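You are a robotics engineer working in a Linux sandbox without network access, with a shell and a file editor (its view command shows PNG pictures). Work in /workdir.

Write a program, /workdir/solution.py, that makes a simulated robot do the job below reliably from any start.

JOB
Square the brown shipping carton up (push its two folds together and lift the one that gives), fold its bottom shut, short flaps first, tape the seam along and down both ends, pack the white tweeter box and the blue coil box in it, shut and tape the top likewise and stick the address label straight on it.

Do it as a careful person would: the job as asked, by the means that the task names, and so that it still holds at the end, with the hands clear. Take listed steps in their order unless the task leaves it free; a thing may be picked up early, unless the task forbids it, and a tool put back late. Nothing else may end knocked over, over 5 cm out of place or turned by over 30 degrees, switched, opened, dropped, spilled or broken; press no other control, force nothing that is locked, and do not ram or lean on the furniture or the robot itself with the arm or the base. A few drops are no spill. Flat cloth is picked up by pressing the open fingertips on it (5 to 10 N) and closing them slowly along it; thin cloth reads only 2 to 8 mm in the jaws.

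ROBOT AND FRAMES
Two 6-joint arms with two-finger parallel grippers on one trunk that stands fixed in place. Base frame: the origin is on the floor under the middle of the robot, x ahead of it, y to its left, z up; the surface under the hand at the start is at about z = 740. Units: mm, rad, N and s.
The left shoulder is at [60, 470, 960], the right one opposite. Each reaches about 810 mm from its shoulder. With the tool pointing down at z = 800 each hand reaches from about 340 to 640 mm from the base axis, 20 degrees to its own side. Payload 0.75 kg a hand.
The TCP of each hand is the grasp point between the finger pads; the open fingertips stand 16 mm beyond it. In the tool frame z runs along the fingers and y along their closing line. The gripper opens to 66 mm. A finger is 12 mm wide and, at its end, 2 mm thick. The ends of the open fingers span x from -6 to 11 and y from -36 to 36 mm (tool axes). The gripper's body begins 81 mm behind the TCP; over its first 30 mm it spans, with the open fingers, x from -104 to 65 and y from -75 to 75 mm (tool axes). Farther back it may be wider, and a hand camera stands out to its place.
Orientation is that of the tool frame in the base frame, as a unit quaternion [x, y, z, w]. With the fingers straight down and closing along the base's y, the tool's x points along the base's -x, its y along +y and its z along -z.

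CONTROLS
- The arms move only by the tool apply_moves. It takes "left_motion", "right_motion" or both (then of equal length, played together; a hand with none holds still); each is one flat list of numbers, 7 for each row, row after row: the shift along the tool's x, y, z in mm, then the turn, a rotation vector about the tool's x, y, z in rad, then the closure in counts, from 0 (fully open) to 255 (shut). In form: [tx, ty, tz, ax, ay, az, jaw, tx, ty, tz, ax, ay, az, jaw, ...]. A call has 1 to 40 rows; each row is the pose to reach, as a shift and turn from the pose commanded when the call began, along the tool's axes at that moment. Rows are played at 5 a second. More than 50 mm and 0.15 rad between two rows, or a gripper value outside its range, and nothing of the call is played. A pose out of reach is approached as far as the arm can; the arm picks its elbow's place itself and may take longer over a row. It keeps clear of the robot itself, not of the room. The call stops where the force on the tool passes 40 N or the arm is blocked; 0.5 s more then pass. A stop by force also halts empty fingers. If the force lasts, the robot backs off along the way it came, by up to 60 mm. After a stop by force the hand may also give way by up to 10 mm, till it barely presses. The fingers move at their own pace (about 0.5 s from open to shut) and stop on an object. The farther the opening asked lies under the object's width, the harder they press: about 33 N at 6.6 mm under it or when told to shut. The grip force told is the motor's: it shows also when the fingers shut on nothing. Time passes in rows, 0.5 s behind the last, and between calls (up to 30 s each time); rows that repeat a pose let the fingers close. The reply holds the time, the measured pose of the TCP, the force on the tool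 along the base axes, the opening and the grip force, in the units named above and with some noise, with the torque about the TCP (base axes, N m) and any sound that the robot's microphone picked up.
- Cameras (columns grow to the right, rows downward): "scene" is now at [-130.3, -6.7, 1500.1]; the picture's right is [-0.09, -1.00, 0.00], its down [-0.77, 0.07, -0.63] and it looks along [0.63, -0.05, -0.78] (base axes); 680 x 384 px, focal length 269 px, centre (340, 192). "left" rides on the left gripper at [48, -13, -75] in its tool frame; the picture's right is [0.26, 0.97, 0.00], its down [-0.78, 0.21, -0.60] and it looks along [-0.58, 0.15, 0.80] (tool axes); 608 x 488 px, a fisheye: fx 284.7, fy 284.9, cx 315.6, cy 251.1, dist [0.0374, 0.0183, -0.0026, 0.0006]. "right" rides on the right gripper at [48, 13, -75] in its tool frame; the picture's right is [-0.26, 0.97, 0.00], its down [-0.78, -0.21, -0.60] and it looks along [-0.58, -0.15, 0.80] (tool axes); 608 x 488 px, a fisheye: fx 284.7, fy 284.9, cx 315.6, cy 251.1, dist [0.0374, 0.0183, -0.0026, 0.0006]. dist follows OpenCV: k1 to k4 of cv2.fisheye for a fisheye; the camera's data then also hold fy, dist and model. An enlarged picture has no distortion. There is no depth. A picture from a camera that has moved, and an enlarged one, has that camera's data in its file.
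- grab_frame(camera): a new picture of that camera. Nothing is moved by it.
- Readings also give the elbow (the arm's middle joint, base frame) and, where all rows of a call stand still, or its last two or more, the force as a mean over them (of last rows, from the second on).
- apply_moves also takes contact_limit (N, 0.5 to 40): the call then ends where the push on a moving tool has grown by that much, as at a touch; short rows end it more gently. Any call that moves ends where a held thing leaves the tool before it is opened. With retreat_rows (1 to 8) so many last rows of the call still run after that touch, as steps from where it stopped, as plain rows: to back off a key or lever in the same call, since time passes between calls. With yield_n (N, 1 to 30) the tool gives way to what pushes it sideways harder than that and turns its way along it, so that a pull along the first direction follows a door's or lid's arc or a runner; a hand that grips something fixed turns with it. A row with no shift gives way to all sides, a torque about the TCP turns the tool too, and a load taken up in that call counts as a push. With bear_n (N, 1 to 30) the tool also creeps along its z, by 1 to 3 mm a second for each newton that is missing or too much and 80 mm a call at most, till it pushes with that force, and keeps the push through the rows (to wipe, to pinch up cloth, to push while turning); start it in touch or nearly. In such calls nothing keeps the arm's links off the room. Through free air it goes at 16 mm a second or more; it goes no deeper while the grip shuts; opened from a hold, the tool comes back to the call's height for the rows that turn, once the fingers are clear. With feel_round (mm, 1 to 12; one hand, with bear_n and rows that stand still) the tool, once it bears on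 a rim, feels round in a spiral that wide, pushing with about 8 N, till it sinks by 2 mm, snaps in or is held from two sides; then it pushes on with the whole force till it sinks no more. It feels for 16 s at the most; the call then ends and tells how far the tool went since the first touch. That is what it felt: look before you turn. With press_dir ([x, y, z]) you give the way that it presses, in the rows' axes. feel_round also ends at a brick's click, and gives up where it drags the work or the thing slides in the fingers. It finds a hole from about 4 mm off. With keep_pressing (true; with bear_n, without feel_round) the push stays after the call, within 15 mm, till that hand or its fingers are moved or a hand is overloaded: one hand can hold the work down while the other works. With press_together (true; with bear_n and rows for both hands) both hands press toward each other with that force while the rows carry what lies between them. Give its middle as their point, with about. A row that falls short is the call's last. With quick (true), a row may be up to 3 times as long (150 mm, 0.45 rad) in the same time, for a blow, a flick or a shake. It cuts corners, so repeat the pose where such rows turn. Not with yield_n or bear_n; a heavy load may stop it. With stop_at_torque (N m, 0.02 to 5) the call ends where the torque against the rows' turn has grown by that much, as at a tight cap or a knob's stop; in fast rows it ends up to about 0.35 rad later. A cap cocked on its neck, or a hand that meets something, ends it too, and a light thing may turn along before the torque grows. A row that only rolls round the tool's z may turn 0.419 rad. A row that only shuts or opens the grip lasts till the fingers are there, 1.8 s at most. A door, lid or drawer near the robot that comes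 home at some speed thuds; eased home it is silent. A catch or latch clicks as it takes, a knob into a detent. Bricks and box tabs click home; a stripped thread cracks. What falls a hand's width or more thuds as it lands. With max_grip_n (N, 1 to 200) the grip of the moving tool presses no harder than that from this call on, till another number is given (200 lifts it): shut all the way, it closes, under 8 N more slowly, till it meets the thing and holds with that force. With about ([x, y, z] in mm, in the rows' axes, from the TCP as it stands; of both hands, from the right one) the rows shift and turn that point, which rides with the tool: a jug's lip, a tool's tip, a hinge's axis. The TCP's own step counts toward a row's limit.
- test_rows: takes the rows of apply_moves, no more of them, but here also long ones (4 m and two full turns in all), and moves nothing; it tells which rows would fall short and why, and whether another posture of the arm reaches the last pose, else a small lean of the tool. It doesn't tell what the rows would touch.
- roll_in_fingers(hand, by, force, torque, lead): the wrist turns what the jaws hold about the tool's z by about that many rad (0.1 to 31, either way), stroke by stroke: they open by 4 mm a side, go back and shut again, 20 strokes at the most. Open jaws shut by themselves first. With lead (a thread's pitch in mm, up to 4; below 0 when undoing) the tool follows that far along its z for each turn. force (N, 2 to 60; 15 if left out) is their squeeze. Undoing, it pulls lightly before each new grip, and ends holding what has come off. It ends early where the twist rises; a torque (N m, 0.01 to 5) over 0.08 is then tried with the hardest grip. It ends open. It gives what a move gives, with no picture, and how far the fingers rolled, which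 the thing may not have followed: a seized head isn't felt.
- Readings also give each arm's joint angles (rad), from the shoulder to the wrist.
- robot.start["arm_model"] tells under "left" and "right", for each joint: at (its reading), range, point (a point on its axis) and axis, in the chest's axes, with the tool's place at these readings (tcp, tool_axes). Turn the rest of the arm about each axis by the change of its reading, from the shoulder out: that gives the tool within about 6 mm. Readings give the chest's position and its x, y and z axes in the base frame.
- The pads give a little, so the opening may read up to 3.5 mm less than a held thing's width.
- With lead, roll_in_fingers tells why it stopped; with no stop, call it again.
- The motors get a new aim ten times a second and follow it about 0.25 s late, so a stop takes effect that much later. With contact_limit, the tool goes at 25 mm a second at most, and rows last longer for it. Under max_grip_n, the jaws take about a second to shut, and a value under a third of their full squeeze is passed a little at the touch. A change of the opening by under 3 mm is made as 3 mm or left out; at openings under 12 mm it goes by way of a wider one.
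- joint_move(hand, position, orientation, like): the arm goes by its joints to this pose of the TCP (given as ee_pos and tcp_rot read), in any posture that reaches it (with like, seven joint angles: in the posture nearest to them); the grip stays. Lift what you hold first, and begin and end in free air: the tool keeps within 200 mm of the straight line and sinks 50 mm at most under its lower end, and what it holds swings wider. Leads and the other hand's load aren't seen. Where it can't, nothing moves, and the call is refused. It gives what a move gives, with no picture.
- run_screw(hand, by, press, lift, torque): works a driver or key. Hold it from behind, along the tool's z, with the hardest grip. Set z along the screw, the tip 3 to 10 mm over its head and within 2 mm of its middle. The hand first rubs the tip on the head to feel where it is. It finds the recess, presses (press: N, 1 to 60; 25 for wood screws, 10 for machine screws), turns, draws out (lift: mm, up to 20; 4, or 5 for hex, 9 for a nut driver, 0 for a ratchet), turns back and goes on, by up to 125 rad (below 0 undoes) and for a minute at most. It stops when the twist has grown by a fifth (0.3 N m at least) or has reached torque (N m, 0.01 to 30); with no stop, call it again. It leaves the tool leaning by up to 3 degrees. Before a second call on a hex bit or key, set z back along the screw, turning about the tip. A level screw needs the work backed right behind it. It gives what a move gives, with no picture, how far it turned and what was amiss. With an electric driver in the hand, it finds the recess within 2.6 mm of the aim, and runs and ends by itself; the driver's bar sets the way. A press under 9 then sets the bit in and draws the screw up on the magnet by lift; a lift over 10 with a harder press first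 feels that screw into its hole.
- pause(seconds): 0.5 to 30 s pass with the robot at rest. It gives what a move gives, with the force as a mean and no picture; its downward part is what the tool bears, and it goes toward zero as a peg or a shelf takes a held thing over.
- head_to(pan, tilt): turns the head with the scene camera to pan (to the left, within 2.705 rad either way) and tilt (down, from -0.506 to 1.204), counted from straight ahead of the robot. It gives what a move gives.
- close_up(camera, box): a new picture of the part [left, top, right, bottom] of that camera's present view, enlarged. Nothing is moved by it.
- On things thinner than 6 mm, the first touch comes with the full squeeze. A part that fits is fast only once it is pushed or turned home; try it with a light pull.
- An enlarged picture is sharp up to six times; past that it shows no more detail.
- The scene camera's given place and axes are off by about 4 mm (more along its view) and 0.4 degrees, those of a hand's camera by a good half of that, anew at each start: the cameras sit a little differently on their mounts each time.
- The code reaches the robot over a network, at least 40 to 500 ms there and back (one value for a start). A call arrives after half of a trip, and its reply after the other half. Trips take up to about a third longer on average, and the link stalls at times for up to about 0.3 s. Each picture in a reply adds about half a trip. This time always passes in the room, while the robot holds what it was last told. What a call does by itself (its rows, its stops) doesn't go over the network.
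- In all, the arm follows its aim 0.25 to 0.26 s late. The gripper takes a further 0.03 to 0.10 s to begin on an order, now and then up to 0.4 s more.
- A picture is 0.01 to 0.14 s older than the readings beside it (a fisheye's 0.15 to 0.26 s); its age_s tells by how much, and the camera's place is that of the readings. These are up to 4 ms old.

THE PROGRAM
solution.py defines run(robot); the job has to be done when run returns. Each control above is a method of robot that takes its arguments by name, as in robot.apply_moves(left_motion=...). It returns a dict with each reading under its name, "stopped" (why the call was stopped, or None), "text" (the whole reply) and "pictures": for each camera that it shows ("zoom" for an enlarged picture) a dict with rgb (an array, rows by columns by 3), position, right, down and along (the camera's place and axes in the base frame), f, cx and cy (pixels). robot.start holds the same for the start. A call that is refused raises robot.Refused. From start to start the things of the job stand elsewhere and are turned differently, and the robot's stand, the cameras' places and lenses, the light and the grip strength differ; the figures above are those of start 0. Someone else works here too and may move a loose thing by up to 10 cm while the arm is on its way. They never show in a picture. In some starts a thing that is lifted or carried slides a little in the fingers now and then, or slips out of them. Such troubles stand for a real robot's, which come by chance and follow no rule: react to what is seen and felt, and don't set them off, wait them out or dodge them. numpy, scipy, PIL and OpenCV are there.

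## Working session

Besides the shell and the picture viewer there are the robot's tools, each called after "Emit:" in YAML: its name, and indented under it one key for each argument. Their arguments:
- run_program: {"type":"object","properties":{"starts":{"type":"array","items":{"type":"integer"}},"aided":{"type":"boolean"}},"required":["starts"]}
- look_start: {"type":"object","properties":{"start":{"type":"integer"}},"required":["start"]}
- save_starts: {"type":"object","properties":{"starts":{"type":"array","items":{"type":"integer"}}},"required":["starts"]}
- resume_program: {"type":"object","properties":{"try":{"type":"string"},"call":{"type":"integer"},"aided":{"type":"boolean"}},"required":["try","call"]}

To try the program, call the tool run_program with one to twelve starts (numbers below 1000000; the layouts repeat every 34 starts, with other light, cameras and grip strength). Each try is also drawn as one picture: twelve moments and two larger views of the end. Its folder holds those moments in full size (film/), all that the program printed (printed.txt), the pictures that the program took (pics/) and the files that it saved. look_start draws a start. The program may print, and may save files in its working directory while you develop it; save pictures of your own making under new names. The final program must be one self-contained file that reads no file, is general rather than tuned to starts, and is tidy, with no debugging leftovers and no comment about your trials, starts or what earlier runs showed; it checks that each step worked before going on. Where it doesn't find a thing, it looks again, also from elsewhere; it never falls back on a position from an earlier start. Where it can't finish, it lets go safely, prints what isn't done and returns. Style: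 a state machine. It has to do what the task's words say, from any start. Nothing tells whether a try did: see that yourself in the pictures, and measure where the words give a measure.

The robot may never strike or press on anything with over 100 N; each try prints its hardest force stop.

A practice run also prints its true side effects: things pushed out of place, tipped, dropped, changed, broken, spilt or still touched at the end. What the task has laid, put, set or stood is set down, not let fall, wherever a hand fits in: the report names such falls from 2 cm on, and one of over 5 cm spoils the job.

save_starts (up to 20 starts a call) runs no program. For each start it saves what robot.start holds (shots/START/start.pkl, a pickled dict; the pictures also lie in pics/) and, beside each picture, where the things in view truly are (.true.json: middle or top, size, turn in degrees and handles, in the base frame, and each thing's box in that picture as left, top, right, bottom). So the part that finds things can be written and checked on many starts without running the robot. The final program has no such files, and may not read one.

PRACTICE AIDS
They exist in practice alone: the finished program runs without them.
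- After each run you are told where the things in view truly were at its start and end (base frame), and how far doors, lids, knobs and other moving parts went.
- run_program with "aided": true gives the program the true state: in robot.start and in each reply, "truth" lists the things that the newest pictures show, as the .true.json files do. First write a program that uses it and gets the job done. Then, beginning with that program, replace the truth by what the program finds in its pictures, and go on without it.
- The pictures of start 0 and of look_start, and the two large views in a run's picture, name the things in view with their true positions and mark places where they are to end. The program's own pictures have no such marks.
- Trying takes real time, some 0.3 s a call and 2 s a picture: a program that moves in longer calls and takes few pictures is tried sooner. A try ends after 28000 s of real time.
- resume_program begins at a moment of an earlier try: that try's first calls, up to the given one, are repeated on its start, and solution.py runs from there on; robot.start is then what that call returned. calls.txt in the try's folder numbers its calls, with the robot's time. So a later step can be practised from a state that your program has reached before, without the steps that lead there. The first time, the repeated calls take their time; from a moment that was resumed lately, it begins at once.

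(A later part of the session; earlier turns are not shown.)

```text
truly, parts that move: brown shipping carton left bottom flap turns from 90 (shut) to 0 (open) degrees: 0 at the start, 0 to 156.2 on the way, 89.7 at the end; brown shipping carton left wall turns from 90 (shut) to 0 (open) degrees: 2 at the start, 2 to 135 on the way, 89.2 at the end; brown shipping carton front bottom flap turns from 90 (shut) to 0 (open) degrees: 0 at the start, 0 to 90.3 on the way, 90 at the end; brown shipping carton left top flap turns from 90 (shut) to 0 (open) degrees: 0 at the start, 0 to 157.5 on the way, 89.9 at the end; brown shipping carton front top flap turns from 90 (shut) to 0 (open) degrees: 0 at the start, -1.9 to 90.4 on the way, 90.1 at the end; brown shipping carton back bottom flap turns from 90 (shut) to 0 (open) degrees: 0 at the start, -31.3 to 90.3 on the way, 90 at the end; brown shipping carton back wall turns from 90 (shut) to 0 (open) degrees: 178 at the start, 45 to 178 on the way, 90.8 at the end; brown shipping carton back top flap turns from 90 (shut) to 0 (open) degrees: 0 at the start, -31.3 to 90.3 on the way, 90.2 at the end
survey 0 | make_room 63 | lay_out 88 | push_open 125 | raise_fold 158 | overbend 160 | stand_up 173 | fold_short 200 | fold_long 216 | hold_flaps 235 | take_gun 261 | tape 274 | check_tape 296 | hold_flaps 299 | take_gun 377 | tape 390 | check_tape 412 | lay_over 415 | stand_up2 440 | pack2 467 | pack2 505 | fold_short2 521 | fold_long2 584 | hold_flaps2 604 | take_gun2 628 | tape2 641 | check_tape2 663 | hold_flaps2 666 | take_gun2 747 | tape2 759 | check_tape2 781 | take_label2 784 | lay_label2 799 | press_label2 822 | tidy_up2 851 | The job is done.
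calls 869

start 112: the program ran to its end; ended at 1837 s after 862 calls; force stops 0; side effects: none; picture: runs/123_start112/film.png
truly, at the start (base frame, mm): white tweeter box middle [372.0, -56.0, 769.0], turned 95.0 degrees; brown shipping carton inside top [391.0, -248.0, 818.0], turned -114.0 degrees; blue coil box middle [361.0, 34.0, 765.0], turned 99.0 degrees; address label middle [508.0, 36.0, 815.0], turned -100.0 degrees; orange parts tray middle [366.0, -11.0, 746.0], turned 97.0 degrees; brown shipping carton left bottom flap middle [368.0, -199.0, 748.0], turned to 0.0 degrees (shut 90.0, open 0.0); brown shipping carton front bottom flap middle [351.0, -230.0, 742.0], turned to 0.0 degrees (shut 90.0, open 0.0); label feeder middle [533.0, 32.0, 777.0], turned -100.0 degrees; brown shipping carton left wall middle [446.0, -234.0, 748.0], turned to 2.0 degrees (shut 90.0, open 0.0); brown shipping carton back bottom flap middle [291.0, -367.0, 751.0], turned to 0.0 degrees (shut 90.0, open 0.0); brown shipping carton back wall middle [372.0, -403.0, 751.0], turned to 178.0 degrees (shut 90.0, open 0.0); brown shipping carton left top flap middle [524.0, -268.0, 748.0], turned to 0.0 degrees (shut 90.0, open 0.0); brown shipping carton front top flap middle [513.0, -301.0, 742.0], turned to 0.0 degrees (shut 90.0, open 0.0); brown shipping carton back top flap middle [453.0, -439.0, 751.0], turned to 0.0 degrees (shut 90.0, open 0.0)
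truly, at the end (base frame, mm): brown shipping carton middle [431.0, -225.0, 792.0], turned -92.0 degrees; address label middle [330.0, -223.0, 845.0], turned 177.0 degrees; red tape gun middle [463.0, -651.0, 769.0], turned 20.0 degrees; orange parts tray middle [366.0, -10.0, 746.0], turned 94.0 degrees; lid middle [-130.0, -730.0, 973.0], turned 90.0 degrees; brown shipping carton left wall middle [357.0, -112.0, 792.0], turned to 89.2 degrees (shut 90.0, open 0.0); label feeder middle [533.0, 32.0, 777.0], turned -100.0 degrees; brown shipping carton left top flap middle [356.0, -150.0, 839.0], turned to 90.0 degrees (shut 90.0, open 0.0)
truly, parts that move: brown shipping carton left bottom flap turns from 90 (shut) to 0 (open) degrees: 0 at the start, 0 to 164.2 on the way, 89.7 at the end; brown shipping carton front bottom flap turns from 90 (shut) to 0 (open) degrees: 0 at the start, 0 to 90.3 on the way, 90 at the end; brown shipping carton left wall turns from 90 (shut) to 0 (open) degrees: 2 at the start, 2 to 135 on the way, 89.2 at the end; brown shipping carton back bottom flap turns from 90 (shut) to 0 (open) degrees: 0 at the start, -31.2 to 90.3 on the way, 90 at the end; brown shipping carton back wall turns from 90 (shut) to 0 (open) degrees: 178 at the start, 45 to 178 on the way, 90.8 at the end; brown shipping carton left top flap turns from 90 (shut) to 0 (open) degrees: 0 at the start, 0 to 158 on the way, 90 at the end; brown shipping carton front top flap turns from 90 (shut) to 0 (open) degrees: 0 at the start, -1 to 90.3 on the way, 90 at the end; brown shipping carton back top flap turns from 90 (shut) to 0 (open) degrees: 0 at the start, -31.2 to 90.3 on the way, 90.3 at the end
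survey 0 | make_room 62 | lay_out 89 | push_open 114 | raise_fold 149 | overbend 151 | stand_up 165 | fold_short 193 | fold_long 209 | hold_flaps 227 | take_gun 252 | tape 265 | check_tape 287 | hold_flaps 290 | take_gun 371 | tape 384 | check_tape 406 | lay_over 409 | stand_up2 434 | pack2 463 | pack2 503 | fold_short2 521 | fold_long2 582 | hold_flaps2 599 | take_gun2 623 | tape2 635 | check_tape2 657 | hold_flaps2 660 | take_gun2 738 | tape2 751 | check_tape2 773 | take_label2 776 | lay_label2 790 | press_label2 815 | tidy_up2 844 | The job is done.
calls 862

start 116: the program ran to its end; ended at 2104 s after 872 calls; force stops 0; side effects: none; picture: runs/123_start116/film.png
truly, at the start (base frame, mm): white tweeter box middle [380.0, 17.0, 769.0], turned -167.0 degrees; brown shipping carton inside top [362.0, -310.0, 818.0], turned -94.0 degrees; blue coil box middle [292.0, -5.0, 765.0], turned -163.0 degrees; address label middle [508.0, -14.0, 815.0], turned -101.0 degrees; brown shipping carton front bottom flap middle [318.0, -307.0, 742.0], turned to 0.0 degrees (shut 90.0, open 0.0); brown shipping carton back bottom flap middle [307.0, -456.0, 751.0], turned to 0.0 degrees (shut 90.0, open 0.0); brown shipping carton left bottom flap middle [324.0, -272.0, 748.0], turned to 0.0 degrees (shut 90.0, open 0.0); brown shipping carton back wall middle [395.0, -463.0, 751.0], turned to 178.0 degrees (shut 90.0, open 0.0); brown shipping carton left wall middle [409.0, -278.0, 748.0], turned to 2.0 degrees (shut 90.0, open 0.0); brown shipping carton left top flap middle [494.0, -285.0, 748.0], turned to 0.0 degrees (shut 90.0, open 0.0); brown shipping carton front top flap middle [495.0, -320.0, 742.0], turned to 0.0 degrees (shut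 90.0, open 0.0); brown shipping carton back top flap middle [484.0, -469.0, 751.0], turned to 0.0 degrees (shut 90.0, open 0.0); recone leaflet middle [779.0, 395.0, 913.0], turned -90.0 degrees
truly, at the end (base frame, mm): brown shipping carton middle [421.0, -202.0, 792.0], turned -94.0 degrees; address label middle [319.0, -189.0, 845.0], turned 177.0 degrees; red tape gun middle [466.0, -743.0, 769.0], turned 9.0 degrees; orange parts tray middle [341.0, 9.0, 746.0], turned -167.0 degrees; brown shipping carton left wall middle [351.0, -85.0, 792.0], turned to 90.2 degrees (shut 90.0, open 0.0); brown shipping carton left top flap middle [349.0, -123.0, 839.0], turned to 90.0 degrees (shut 90.0, open 0.0); lid middle [-130.0, -780.0, 973.0], turned 90.0 degrees
truly, parts that move: brown shipping carton front bottom flap turns from 90 (shut) to 0 (open) degrees: 0 at the start, 0 to 90.4 on the way, 90 at the end; brown shipping carton back bottom flap turns from 90 (shut) to 0 (open) degrees: 0 at the start, -25.7 to 90.3 on the way, 90 at the end; brown shipping carton left bottom flap turns from 90 (shut) to 0 (open) degrees: 0 at the start, 0 to 159.6 on the way, 89.7 at the end; brown shipping carton back wall turns from 90 (shut) to 0 (open) degrees: 178 at the start, 45 to 178 on the way, 89.8 at the end; brown shipping carton left wall turns from 90 (shut) to 0 (open) degrees: 2 at the start, 2 to 135 on the way, 90.2 at the end; brown shipping carton left top flap turns from 90 (shut) to 0 (open) degrees: 0 at the start, 0 to 158.4 on the way, 90 at the end; brown shipping carton front top flap turns from 90 (shut) to 0 (open) degrees: 0 at the start, -1.3 to 90.4 on the way, 90.2 at the end; brown shipping carton back top flap turns from 90 (shut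) to 0 (open) degrees: 0 at the start, -32.5 to 90.4 on the way, 90.3 at the end
survey 0 | make_room 61 | lay_out 90 | push_open 126 | raise_fold 165 | overbend 167 | stand_up 179 | fold_short 205 | fold_long 219 | hold_flaps 235 | take_gun 282 | tape 295 | check_tape 317 | hold_flaps 320 | take_gun 404 | tape 417 | check_tape 439 | lay_over 442 | stand_up2 467 | pack2 496 | pack2 514 | fold_short2 531 | fold_long2 568 | hold_flaps2 587 | take_gun2 613 | tape2 626 | check_tape2 648 | hold_flaps2 651 | take_gun2 748 | tape2 761 | check_tape2 783 | take_label2 786 | lay_label2 801 | press_label2 824 | tidy_up2 851 | The job is done.
calls 872

start 117: the program ran to its end; ended at 2206 s after 981 calls; force stops 0; side effects: none; picture: runs/123_start117/film.png
truly, at the start (base frame, mm): white tweeter box middle [335.0, -65.0, 769.0], turned 96.0 degrees; brown shipping carton inside top [411.0, -275.0, 818.0], turned -127.0 degrees; blue coil box middle [322.0, 24.0, 765.0], turned 100.0 degrees; address label middle [498.0, 46.0, 815.0], turned -63.0 degrees; orange parts tray middle [329.0, -20.0, 746.0], turned 98.0 degrees; label feeder middle [521.0, 57.0, 777.0], turned -63.0 degrees; brown shipping carton back bottom flap middle [285.0, -367.0, 751.0], turned to 0.0 degrees (shut 90.0, open 0.0); brown shipping carton back wall middle [355.0, -421.0, 751.0], turned to 178.0 degrees (shut 90.0, open 0.0); brown shipping carton right bottom flap middle [267.0, -398.0, 744.0], turned to -0.0 degrees (shut 90.0, open 0.0); brown shipping carton left bottom flap middle [400.0, -223.0, 748.0], turned to 0.0 degrees (shut 90.0, open 0.0); brown shipping carton front bottom flap middle [375.0, -248.0, 742.0], turned to 0.0 degrees (shut 90.0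, open 0.0); brown shipping carton left wall middle [467.0, -274.0, 748.0], turned to 2.0 degrees (shut 90.0, open 0.0); brown shipping carton back top flap middle [426.0, -475.0, 751.0], turned to 0.0 degrees (shut 90.0, open 0.0); brown shipping carton front top flap middle [517.0, -356.0, 742.0], turned to 0.0 degrees (shut 90.0, open 0.0); brown shipping carton left top flap middle [535.0, -326.0, 748.0], turned to 0.0 degrees (shut 90.0, open 0.0)
truly, at the end (base frame, mm): brown shipping carton middle [413.0, -215.0, 792.0], turned -82.0 degrees; address label middle [311.0, -228.0, 845.0], turned -172.0 degrees; red tape gun middle [423.0, -705.0, 769.0], turned 7.0 degrees; orange parts tray middle [334.0, -16.0, 746.0], turned 99.0 degrees; label feeder middle [521.0, 57.0, 777.0], turned -63.0 degrees; lid middle [-130.0, -730.0, 973.0], turned 90.0 degrees; brown shipping carton left wall middle [321.0, -116.0, 792.0], turned to 89.1 degrees (shut 90.0, open 0.0); brown shipping carton left top flap middle [327.0, -154.0, 839.0], turned to 90.0 degrees (shut 90.0, open 0.0)
truly, parts that move: brown shipping carton back bottom flap turns from 90 (shut) to 0 (open) degrees: 0 at the start, -29.1 to 90.3 on the way, 90 at the end; brown shipping carton back wall turns from 90 (shut) to 0 (open) degrees: 178 at the start, 45 to 178 on the way, 90.9 at the end; brown shipping carton right bottom flap turns from 90 (shut) to 0 (open) degrees: -0 at the start, -0 to 159.4 on the way, 89.8 at the end; brown shipping carton left bottom flap turns from 90 (shut) to 0 (open) degrees: 0 at the start, 0 to 160.8 on the way, 89.7 at the end; brown shipping carton front bottom flap turns from 90 (shut) to 0 (open) degrees: 0 at the start, 0 to 90.3 on the way,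 90 at the end; brown shipping carton left wall turns from 90 (shut) to 0 (open) degrees: 2 at the start, 2 to 135 on the way, 89.1 at the end; brown shipping carton back top flap turns from 90 (shut) to 0 (open) degrees: 0 at the start, -30.5 to 90.3 on the way, 90.3 at the end; brown shipping carton front top flap turns from 90 (shut) to 0 (open) degrees: 0 at the start, -1.3 to 90.3 on the way, 89.9 at the end
survey 0 | make_room 61 | lay_out 87 | push_open 127 | raise_fold 164 | overbend 166 | stand_up 179 | fold_short 207 | fold_long 221 | hold_flaps 238 | take_gun 259 | tape 272 | check_tape 294 | hold_flaps 297 | take_gun 380 | tape 393 | check_tape 415 | lay_over 418 | stand_up2 444 | pack2 470 | pack2 507 | fold_short2 522 | fold_long2 579 | hold_flaps2 597 | take_gun2 622 | tape2 635 | tape: the right hand has lost what it held
find_gun2 655 | fetch_gun2 662 | find_gun2 677 | fetch_gun2 683 | find_gun2 699 | check_tape2 705 | hold_flaps2 708 | take_gun2 787 | tape2 798 | check_tape2 820 | check_tape: the seam is not taped
hold_flaps2 823 | take_gun2 842 | tape2 853 | check_tape2 875 | take_label2 878 | lay_label2 917 | press_label2 941 | tidy_up2 966 | The job is done.
calls 981

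start 118: the program ran to its end; ended at 1854 s after 869 calls; force stops 0; side effects: none; picture: runs/123_start118/film.png
truly, at the start (base frame, mm): white tweeter box middle [322.0, 79.0, 769.0], turned -77.0 degrees; brown shipping carton inside top [399.0, -245.0, 818.0], turned -79.0 degrees; blue coil box middle [346.0, -8.0, 765.0], turned -73.0 degrees; address label middle [494.0, 19.0, 815.0], turned -110.0 degrees; brown shipping carton back bottom flap middle [384.0, -401.0, 751.0], turned to 0.0 degrees (shut 90.0, open 0.0); brown shipping carton back wall middle [471.0, -384.0, 751.0], turned to 178.0 degrees (shut 90.0, open 0.0); brown shipping carton front bottom flap middle [355.0, -253.0, 742.0], turned to 0.0 degrees (shut 90.0, open 0.0); brown shipping carton left bottom flap middle [353.0, -218.0, 748.0], turned to 0.0 degrees (shut 90.0, open 0.0); orange parts tray middle [334.0, 35.0, 746.0], turned -75.0 degrees; brown shipping carton left wall middle [436.0, -202.0, 748.0], turned to 2.0 degrees (shut 90.0, open 0.0); brown shipping carton back top flap middle [558.0, -367.0, 751.0], turned to 0.0 degrees (shut 90.0, open 0.0); brown shipping carton front top flap middle [530.0, -220.0, 742.0], turned to 0.0 degrees (shut 90.0, open 0.0); brown shipping carton left top flap middle [519.0, -186.0, 748.0], turned to 0.0 degrees (shut 90.0, open 0.0); label feeder middle [518.0, 10.0, 777.0], turned -110.0 degrees; red tape gun middle [446.0, -659.0, 769.0], turned -14.0 degrees; carton leaflet middle [770.0, -311.0, 873.0], turned -80.0 degrees
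truly, at the end (base frame, mm): brown shipping carton middle [430.0, -194.0, 792.0], turned -93.0 degrees; address label middle [326.0, -184.0, 845.0], turned 177.0 degrees; red tape gun middle [445.0, -660.0, 769.0], turned -13.0 degrees; orange parts tray middle [337.0, 38.0, 746.0], turned -76.0 degrees; brown shipping carton left wall middle [360.0, -77.0, 792.0], turned to 90.0 degrees (shut 90.0, open 0.0); brown shipping carton left top flap middle [358.0, -116.0, 839.0], turned to 89.9 degrees (shut 90.0, open 0.0); lid middle [-130.0, -730.0, 973.0], turned 90.0 degrees; label feeder middle [518.0, 10.0, 777.0], turned -110.0 degrees
truly, parts that move: brown shipping carton back bottom flap turns from 90 (shut) to 0 (open) degrees: 0 at the start, -25.9 to 90.3 on the way, 90 at the end; brown shipping carton back wall turns from 90 (shut) to 0 (open) degrees: 178 at the start, 45 to 178 on the way, 90 at the end; brown shipping carton front bottom flap turns from 90 (shut) to 0 (open) degrees: 0 at the start, 0 to 90.3 on the way, 90 at the end; brown shipping carton left bottom flap turns from 90 (shut) to 0 (open) degrees: 0 at the start, 0 to 153.4 on the way, 89.7 at the end; brown shipping carton left wall turns from 90 (shut) to 0 (open) degrees: 2 at the start, 2 to 135 on the way, 90 at the end; brown shipping carton back top flap turns from 90 (shut) to 0 (open) degrees: 0 at the start, -20.6 to 90.3 on the way, 90.2 at the end; brown shipping carton front top flap turns from 90 (shut) to 0 (open) degrees: 0 at the start, -1.4 to 90.3 on the way, 90.1 at the end; brown shipping carton left top flap turns from 90 (shut) to 0 (open) degrees: 0 at the start, 0 to 156.7 on the way, 89.9 at the end
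survey 0 | make_room 61 | lay_out 89 | push_open 116 | raise_fold 153 | overbend 155 | stand_up 168 | fold_short 194 | fold_long 210 | hold_flaps 227 | take_gun 251 | tape 264 | check_tape 286 | hold_flaps 289 | take_gun 370 | tape 383 | check_tape 405 | lay_over 408 | stand_up2 432 | pack2 462 | pack2 505 | fold_short2 523 | fold_long2 579 | hold_flaps2 599 | take_gun2 626 | tape2 639 | check_tape2 661 | hold_flaps2 664 | take_gun2 744 | tape2 757 | check_tape2 779 | take_label2 782 | lay_label2 797 | press_label2 821 | tidy_up2 851 | The job is done.
calls 869

start 119: the program ran to its end; ended at 2094 s after 868 calls; force stops 0; side effects: none; picture: runs/123_start119/film.png
truly, at the start (base frame, mm): brown shipping carton middle [438.0, -282.0, 742.0], turned -84.0 degrees; white tweeter box middle [341.0, 16.0, 769.0], turned -100.0 degrees; brown shipping carton inside top [394.0, -286.0, 818.0], turned -84.0 degrees; blue coil box middle [329.0, -74.0, 765.0], turned -96.0 degrees; address label middle [499.0, 25.0, 815.0], turned -90.0 degrees; orange parts tray middle [335.0, -29.0, 746.0], turned -98.0 degrees; label feeder middle [525.0, 25.0, 777.0], turned -90.0 degrees; brown shipping carton front bottom flap middle [350.0, -291.0, 742.0], turned to 0.0 degrees (shut 90.0, open 0.0); brown shipping carton left bottom flap middle [350.0, -256.0, 748.0], turned to 0.0 degrees (shut 90.0, open 0.0); brown shipping carton back bottom flap middle [366.0, -440.0, 751.0], turned to 0.0 degrees (shut 90.0, open 0.0); brown shipping carton left wall middle [435.0, -247.0, 748.0], turned to 2.0 degrees (shut 90.0, open 0.0); brown shipping carton back wall middle [454.0, -431.0, 751.0], turned to 178.0 degrees (shut 90.0, open 0.0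); brown shipping carton left top flap middle [519.0, -238.0, 748.0], turned to 0.0 degrees (shut 90.0, open 0.0); brown shipping carton front top flap middle [527.0, -272.0, 742.0], turned to 0.0 degrees (shut 90.0, open 0.0); brown shipping carton back top flap middle [543.0, -421.0, 751.0], turned to 0.0 degrees (shut 90.0, open 0.0); red tape gun middle [430.0, -655.0, 769.0], turned 5.0 degrees
truly, at the end (base frame, mm): brown shipping carton middle [422.0, -249.0, 792.0], turned -100.0 degrees; address label middle [321.0, -236.0, 845.0], turned 171.0 degrees; red tape gun middle [428.0, -655.0, 769.0], turned 5.0 degrees; orange parts tray middle [338.0, -25.0, 746.0], turned -98.0 degrees; label feeder middle [525.0, 25.0, 777.0], turned -90.0 degrees; lid middle [-130.0, -730.0, 973.0], turned 90.0 degrees
truly, parts that move: brown shipping carton front bottom flap turns from 90 (shut) to 0 (open) degrees: 0 at the start, 0 to 90.3 on the way, 90 at the end; brown shipping carton left bottom flap turns from 90 (shut) to 0 (open) degrees: 0 at the start, 0 to 160.9 on the way, 89.7 at the end; brown shipping carton back bottom flap turns from 90 (shut) to 0 (open) degrees: 0 at the start, -31.6 to 90.3 on the way, 90 at the end; brown shipping carton left wall turns from 90 (shut) to 0 (open) degrees: 2 at the start, 2 to 135 on the way, 88.4 at the end; brown shipping carton back wall turns from 90 (shut) to 0 (open) degrees: 178 at the start, 45 to 178 on the way, 91.6 at the end; brown shipping carton left top flap turns from 90 (shut) to 0 (open) degrees: 0 at the start, 0 to 155.9 on the way, 89.9 at the end; brown shipping carton front top flap turns from 90 (shut) to 0 (open) degrees: 0 at the start, -3 to 90.3 on the way, 90 at the end; brown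 shipping carton back top flap turns from 90 (shut) to 0 (open) degrees: 0 at the start, -30.8 to 90.3 on the way, 90.2 at the end
survey 0 | make_room 61 | lay_out 87 | push_open 102 | raise_fold 138 | overbend 140 | stand_up 153 | fold_short 181 | fold_long 195 | hold_flaps 212 | take_gun 235 | tape 248 | check_tape 270 | hold_flaps 273 | take_gun 355 | tape 368 | check_tape 390 | lay_over 393 | stand_up2 418 | pack2 448 | pack2 487 | fold_short2 505 | fold_long2 562 | hold_flaps2 583 | take_gun2 605 | tape2 618 | tape: the right hand has lost what it held
find_gun2 638 | fetch_gun2 645 | find_gun2 662 | check_tape2 668 | hold_flaps2 671 | take_gun2 754 | tape2 765 | check_tape2 787 | take_label2 790 | lay_label2 803 | press_label2 825 | tidy_up2 850 | The job is done.
calls 868

start 120: the program ran to its end; ended at 2386 s after 903 calls; force stops 0; side effects: none; picture: runs/123_start120/film.png
truly, at the start (base frame, mm): brown shipping carton middle [402.0, -367.0, 742.0], turned -74.0 degrees; white tweeter box middle [310.0, 0.0, 769.0], turned -92.0 degrees; brown shipping carton inside top [359.0, -379.0, 818.0], turned -74.0 degrees; blue coil box middle [310.0, -90.0, 765.0], turned -88.0 degrees; address label middle [462.0, 3.0, 815.0], turned -88.0 degrees; orange parts tray middle [310.0, -45.0, 746.0], turned -90.0 degrees; label feeder middle [488.0, 4.0, 777.0], turned -88.0 degrees; brown shipping carton left bottom flap middle [311.0, -356.0, 748.0], turned to 0.0 degrees (shut 90.0, open 0.0); brown shipping carton front bottom flap middle [317.0, -391.0, 742.0], turned to 0.0 degrees (shut 90.0, open 0.0); brown shipping carton left wall middle [393.0, -333.0, 748.0], turned to 2.0 degrees (shut 90.0, open 0.0); brown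 shipping carton left top flap middle [475.0, -310.0, 748.0], turned to 0.0 degrees (shut 90.0, open 0.0); brown shipping carton front top flap middle [488.0, -343.0, 742.0], turned to 0.0 degrees (shut 90.0, open 0.0); brown shipping carton back bottom flap middle [357.0, -535.0, 751.0], turned to 0.0 degrees (shut 90.0, open 0.0); brown shipping carton back wall middle [443.0, -511.0, 751.0], turned to 178.0 degrees (shut 90.0, open 0.0); brown shipping carton back top flap middle [528.0, -487.0, 751.0], turned to 0.0 degrees (shut 90.0, open 0.0)
truly, at the end (base frame, mm): brown shipping carton middle [417.0, -256.0, 792.0], turned -92.0 degrees; address label middle [317.0, -254.0, 845.0], turned 177.0 degrees; red tape gun middle [410.0, -706.0, 769.0], turned 14.0 degrees; orange parts tray middle [313.0, -44.0, 746.0], turned -92.0 degrees; label feeder middle [488.0, 4.0, 777.0], turned -88.0 degrees; lid middle [-130.0, -780.0, 973.0], turned 90.0 degrees
truly, parts that move: brown shipping carton left bottom flap turns from 90 (shut) to 0 (open) degrees: 0 at the start, 0 to 154.7 on the way, 89.7 at the end; brown shipping carton front bottom flap turns from 90 (shut) to 0 (open) degrees: 0 at the start, 0 to 90.3 on the way, 90 at the end; brown shipping carton left wall turns from 90 (shut) to 0 (open) degrees: 2 at the start, 2 to 135 on the way, 90.2 at the end; brown shipping carton left top flap turns from 90 (shut) to 0 (open) degrees: 0 at the start, 0 to 158.7 on the way, 90 at the end; brown shipping carton front top flap turns from 90 (shut) to 0 (open) degrees: 0 at the start, -1.7 to 90.4 on the way, 90.1 at the end; brown shipping carton back bottom flap turns from 90 (shut) to 0 (open) degrees: 0 at the start, -29.8 to 90.3 on the way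, 90 at the end; brown shipping carton back wall turns from 90 (shut) to 0 (open) degrees: 178 at the start, 45 to 178 on the way, 89.8 at the end; brown shipping carton back top flap turns from 90 (shut) to 0 (open) degrees: 0 at the start, -15.4 to 90.3 on the way, 90.3 at the end
survey 0 | make_room 61 | lay_out 88 | push_open 128 | raise_fold 166 | overbend 168 | stand_up 179 | fold_short 207 | fold_long 223 | hold_flaps 240 | take_gun 287 | tape 300 | check_tape 322 | hold_flaps 325 | take_gun 406 | tape 418 | check_tape 440 | lay_over 443 | stand_up2 469 | pack2 498 | pack2 537 | fold_short2 554 | fold_long2 613 | hold_flaps2 629 | take_gun2 655 | tape2 668 | check_tape2 690 | hold_flaps2 693 | take_gun2 773 | tape2 786 | check_tape2 808 | take_label2 811 | lay_label2 826 | press_label2 854 | tidy_up2 885 | The job is done.
calls 903

start 121: the program ran to its end; ended at 2118 s after 929 calls; force stops 0; side effects: ship tray was pushed out of place; picture: runs/123_start121/film.png
truly, at the start (base frame, mm): white tweeter box middle [385.0, 25.0, 769.0], turned -92.0 degrees; brown shipping carton inside top [479.0, -331.0, 818.0], turned -102.0 degrees; blue coil box middle [385.0, -65.0, 765.0], turned -88.0 degrees; address label middle [549.0, -25.0, 815.0], turned -90.0 degrees; orange parts tray middle [385.0, -20.0, 746.0], turned -90.0 degrees; brown shipping carton back bottom flap middle [406.0, -469.0, 751.0], turned to 0.0 degrees (shut 90.0, open 0.0); brown shipping carton front bottom flap middle [436.0, -322.0, 742.0], turned to 0.0 degrees (shut 90.0, open 0.0); brown shipping carton left bottom flap middle [447.0, -288.0, 748.0], turned to 0.0 degrees (shut 90.0, open 0.0); brown shipping carton right bottom flap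 middle [403.0, -504.0, 744.0], turned to -0.0 degrees (shut 90.0, open 0.0); brown shipping carton back wall middle [493.0, -487.0, 751.0], turned to 178.0 degrees (shut 90.0, open 0.0); brown shipping carton left wall middle [530.0, -305.0, 748.0], turned to 2.0 degrees (shut 90.0, open 0.0); brown shipping carton back top flap middle [580.0, -505.0, 751.0], turned to 0.0 degrees (shut 90.0, open 0.0); brown shipping carton front top flap middle [610.0, -358.0, 742.0], turned to 0.0 degrees (shut 90.0, open 0.0); brown shipping carton left top flap middle [613.0, -322.0, 748.0], turned to 0.0 degrees (shut 90.0, open 0.0); label feeder middle [575.0, -25.0, 777.0], turned -90.0 degrees; red tape gun middle [480.0, -705.0, 769.0], turned 5.0 degrees
truly, at the end (base frame, mm): brown shipping carton middle [428.0, -167.0, 793.0], turned -94.0 degrees; address label middle [549.0, -25.0, 815.0], turned -90.0 degrees; brown shipping carton back top flap middle [312.0, -160.0, 843.0], turned to 90.2 degrees (shut 90.0, open 0.0); brown shipping carton left top flap middle [356.0, -89.0, 839.0], turned to 89.9 degrees (shut 90.0, open 0.0); brown shipping carton front top flap middle [389.0, -165.0, 843.0], turned to 90.0 degrees (shut 90.0, open 0.0); brown shipping carton right top flap middle [346.0, -236.0, 839.0], turned to 89.9 degrees (shut 90.0, open 0.0); brown shipping carton right wall middle [344.0, -274.0, 792.0], turned to 89.9 degrees (shut 90.0, open 0.0); brown shipping carton back wall middle [274.0, -158.0, 792.0], turned to 90.1 degrees (shut 90.0, open 0.0); brown shipping carton left wall middle [358.0, -51.0, 792.0], turned to 89.9 degrees (shut 90.0, open 0.0); orange parts tray middle [376.0, 67.0, 746.0], turned -89.0 degrees; label feeder middle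 [575.0, -25.0, 777.0], turned -90.0 degrees; red tape gun middle [479.0, -706.0, 769.0], turned 5.0 degrees
truly, parts that move: brown shipping carton back bottom flap turns from 90 (shut) to 0 (open) degrees: 0 at the start, -29.8 to 90.4 on the way, 90 at the end; brown shipping carton front bottom flap turns from 90 (shut) to 0 (open) degrees: 0 at the start, -0.8 to 90.4 on the way, 89.9 at the end; brown shipping carton left bottom flap turns from 90 (shut) to 0 (open) degrees: 0 at the start, 0 to 159.5 on the way, 89.7 at the end; brown shipping carton right bottom flap turns from 90 (shut) to 0 (open) degrees: -0 at the start, -0 to 156.1 on the way, 89.8 at the end; brown shipping carton back wall turns from 90 (shut) to 0 (open) degrees: 178 at the start, 45 to 178 on the way, 90.1 at the end; brown shipping carton left wall turns from 90 (shut) to 0 (open) degrees: 2 at the start, 2 to 135 on the way, 89.9 at the end; brown shipping carton back top flap turns from 90 (shut) to 0 (open) degrees: 0 at the start, -29.7 to 90.4 on the way, 90.2 at the end; brown shipping carton front top flap turns from 90 (shut) to 0 (open) degrees: 0 at the start, -2.8 to 90.4 on the way, 90 at the end
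survey 0 | make_room 61 | lay_out 88 | push_open 153 | raise_fold 187 | overbend 189 | stand_up 202 | fold_short 230 | fold_long 289 | hold_flaps 308 | take_gun 332 | tape 345 | check_tape 367 | hold_flaps 370 | take_gun 428 | tape 441 | check_tape 463 | lay_over 466 | stand_up2 513 | pack2 539 | pack2 579 | fold_short2 595 | fold_long2 654 | hold_flaps2 676 | take_gun2 699 | tape2 712 | check_tape2 734 | hold_flaps2 737 | take_gun2 816 | tape2 829 | check_tape2 851 | take_label2 854 | lay_label2 890 | lay_label: the left hand has lost what it held
lay_label2 899 | lay_label: the left hand has lost what it held
lay_label2 905 | lay_label: the left hand has lost what it held
lay_label2 914 | lay_label: the left hand has lost what it held
lay_label2 920 | lay_label: the left hand has lost what it held
calls 929

start 124: the program ran to its end; ended at 1837 s after 822 calls; force stops 0; side effects: none; picture: runs/123_start124/film.png
truly, at the start (base frame, mm): brown shipping carton middle [430.0, -237.0, 742.0], turned -70.0 degrees; white tweeter box middle [385.0, 66.0, 769.0], turned -178.0 degrees; brown shipping carton inside top [388.0, -252.0, 818.0], turned -70.0 degrees; blue coil box middle [296.0, 59.0, 765.0], turned -174.0 degrees; address label middle [510.0, 32.0, 815.0], turned -93.0 degrees; brown shipping carton back bottom flap middle [396.0, -408.0, 751.0], turned to 0.0 degrees (shut 90.0, open 0.0); brown shipping carton back wall middle [480.0, -378.0, 751.0], turned to 178.0 degrees (shut 90.0, open 0.0); brown shipping carton back top flap middle [564.0, -348.0, 751.0], turned to 0.0 degrees (shut 90.0, open 0.0); brown shipping carton front bottom flap middle [346.0, -267.0, 742.0], turned to 0.0 degrees (shut 90.0, open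 0.0); orange parts tray middle [340.0, 62.0, 746.0], turned -176.0 degrees; brown shipping carton left bottom flap middle [338.0, -232.0, 748.0], turned to 0.0 degrees (shut 90.0, open 0.0); brown shipping carton left wall middle [418.0, -204.0, 748.0], turned to 2.0 degrees (shut 90.0, open 0.0); brown shipping carton front top flap middle [513.0, -207.0, 742.0], turned to 0.0 degrees (shut 90.0, open 0.0); brown shipping carton left top flap middle [498.0, -175.0, 748.0], turned to 0.0 degrees (shut 90.0, open 0.0); label feeder middle [536.0, 31.0, 777.0], turned -93.0 degrees; red tape gun middle [415.0, -660.0, 769.0], turned 3.0 degrees
truly, at the end (base frame, mm): brown shipping carton middle [425.0, -196.0, 792.0], turned -96.0 degrees; address label middle [324.0, -186.0, 845.0], turned 174.0 degrees; red tape gun middle [414.0, -660.0, 769.0], turned 2.0 degrees; orange parts tray middle [343.0, 61.0, 746.0], turned -175.0 degrees; brown shipping carton left wall middle [360.0, -78.0, 792.0], turned to 89.2 degrees (shut 90.0, open 0.0); brown shipping carton left top flap middle [356.0, -116.0, 839.0], turned to 90.0 degrees (shut 90.0, open 0.0); lid middle [-130.0, -730.0, 973.0], turned 90.0 degrees; label feeder middle [536.0, 31.0, 777.0], turned -93.0 degrees
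truly, parts that move: brown shipping carton back bottom flap turns from 90 (shut) to 0 (open) degrees: 0 at the start, -28.7 to 90.3 on the way, 90 at the end; brown shipping carton back wall turns from 90 (shut) to 0 (open) degrees: 178 at the start, 45 to 178 on the way, 90.8 at the end; brown shipping carton back top flap turns from 90 (shut) to 0 (open) degrees: 0 at the start, -28.9 to 90.4 on the way, 90.3 at the end; brown shipping carton front bottom flap turns from 90 (shut) to 0 (open) degrees: 0 at the start, 0 to 90.3 on the way, 90 at the end; brown shipping carton left bottom flap turns from 90 (shut) to 0 (open) degrees: 0 at the start, 0 to 159.4 on the way, 89.7 at the end; brown shipping carton left wall turns from 90 (shut) to 0 (open) degrees: 2 at the start, 2 to 135 on the way, 89.2 at the end; brown shipping carton front top flap turns from 90 (shut) to 0 (open) degrees: 0 at the start, -2.1 to 90.4 on the way, 90.1 at the end; brown shipping carton left top flap turns from 90 (shut) to 0 (open) degrees: 0 at the start, 0 to 157.3 on the way, 90 at the end
survey 0 | make_room 61 | lay_out 88 | push_open 104 | raise_fold 140 | overbend 142 | stand_up 155 | fold_short 179 | fold_long 217 | hold_flaps 235 | take_gun 255 | tape 268 | check_tape 290 | hold_flaps 293 | take_gun 353 | tape 366 | check_tape 388 | lay_over 391 | stand_up2 417 | pack2 443 | pack2 484 | fold_short2 500 | fold_long2 537 | hold_flaps2 555 | take_gun2 578 | tape2 591 | check_tape2 613 | hold_flaps2 616 | take_gun2 692 | tape2 705 | check_tape2 727 | take_label2 730 | lay_label2 742 | press_label2 770 | tidy_up2 801 | The job is done.
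calls 822

start 130: the program ran to its end; ended at 2061 s after 858 calls; force stops 0; side effects: none; picture: runs/123_start130/film.png
truly, at the start (base frame, mm): brown shipping carton middle [389.0, -291.0, 742.0], turned -93.0 degrees; white tweeter box middle [357.0, 91.0, 769.0], turned -98.0 degrees; brown shipping carton inside top [344.0, -288.0, 818.0], turned -93.0 degrees; blue coil box middle [347.0, 1.0, 765.0], turned -94.0 degrees; address label middle [502.0, 72.0, 815.0], turned -73.0 degrees; brown shipping carton back wall middle [380.0, -440.0, 751.0], turned to 178.0 degrees (shut 90.0, open 0.0); brown shipping carton left wall middle [391.0, -256.0, 748.0], turned to 2.0 degrees (shut 90.0, open 0.0); brown shipping carton back bottom flap middle [291.0, -435.0, 751.0], turned to 0.0 degrees (shut 90.0, open 0.0); brown shipping carton front bottom flap middle [300.0, -285.0, 742.0], turned to 0.0 degrees (shut 90.0, open 0.0); brown shipping carton left bottom flap middle [306.0, -251.0, 748.0], turned to 0.0 degrees (shut 90.0, open 0.0); brown shipping carton back top flap middle [469.0, -445.0, 751.0], turned to 0.0 degrees (shut 90.0, open 0.0); brown shipping carton front top flap middle [477.0, -296.0, 742.0], turned to 0.0 degrees (shut 90.0, open 0.0); brown shipping carton left top flap middle [475.0, -261.0, 748.0], turned to 0.0 degrees (shut 90.0, open 0.0); orange parts tray middle [352.0, 46.0, 746.0], turned -96.0 degrees; red tape gun middle [418.0, -614.0, 769.0], turned -11.0 degrees; label feeder middle [527.0, 80.0, 777.0], turned -73.0 degrees
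truly, at the end (base frame, mm): brown shipping carton middle [432.0, -197.0, 792.0], turned -95.0 degrees; address label middle [330.0, -188.0, 845.0], turned 175.0 degrees; red tape gun middle [418.0, -615.0, 769.0], turned -11.0 degrees; orange parts tray middle [351.0, 44.0, 746.0], turned -96.0 degrees; brown shipping carton left wall middle [364.0, -79.0, 792.0], turned to 90.7 degrees (shut 90.0, open 0.0); label feeder middle [527.0, 80.0, 777.0], turned -73.0 degrees; brown shipping carton left top flap middle [361.0, -117.0, 839.0], turned to 90.0 degrees (shut 90.0, open 0.0); lid middle [-130.0, -730.0, 973.0], turned 90.0 degrees
truly, parts that move: brown shipping carton back wall turns from 90 (shut) to 0 (open) degrees: 178 at the start, 45 to 178 on the way, 89.3 at the end; brown shipping carton left wall turns from 90 (shut) to 0 (open) degrees: 2 at the start, 2 to 135 on the way, 90.7 at the end; brown shipping carton back bottom flap turns from 90 (shut) to 0 (open) degrees: 0 at the start, -29.5 to 90.3 on the way, 90 at the end; brown shipping carton front bottom flap turns from 90 (shut) to 0 (open) degrees: 0 at the start, 0 to 90.3 on the way, 90 at the end; brown shipping carton left bottom flap turns from 90 (shut) to 0 (open) degrees: 0 at the start, 0 to 158.5 on the way, 89.7 at the end; brown shipping carton back top flap turns from 90 (shut) to 0 (open) degrees: 0 at the start, -29.6 to 90.3 on the way, 90.3 at the end; brown shipping carton front top flap turns from 90 (shut) to 0 (open) degrees: 0 at the start, -2.7 to 90.3 on the way, 90.1 at the end; brown shipping carton left top flap turns from 90 (shut) to 0 (open) degrees: 0 at the start, 0 to 158 on the way, 90 at the end
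survey 0 | make_room 61 | lay_out 91 | push_open 107 | raise_fold 143 | overbend 145 | stand_up 157 | fold_short 184 | fold_long 200 | hold_flaps 218 | take_gun 244 | tape 257 | check_tape 279 | hold_flaps 282 | take_gun 364 | tape 377 | check_tape 399 | lay_over 402 | stand_up2 427 | pack2 454 | pack2 493 | fold_short2 509 | fold_long2 569 | hold_flaps2 588 | take_gun2 613 | tape2 626 | check_tape2 648 | hold_flaps2 651 | take_gun2 729 | tape2 742 | check_tape2 764 | take_label2 767 | lay_label2 782 | press_label2 810 | tidy_up2 840 | The job is done.
calls 858
```

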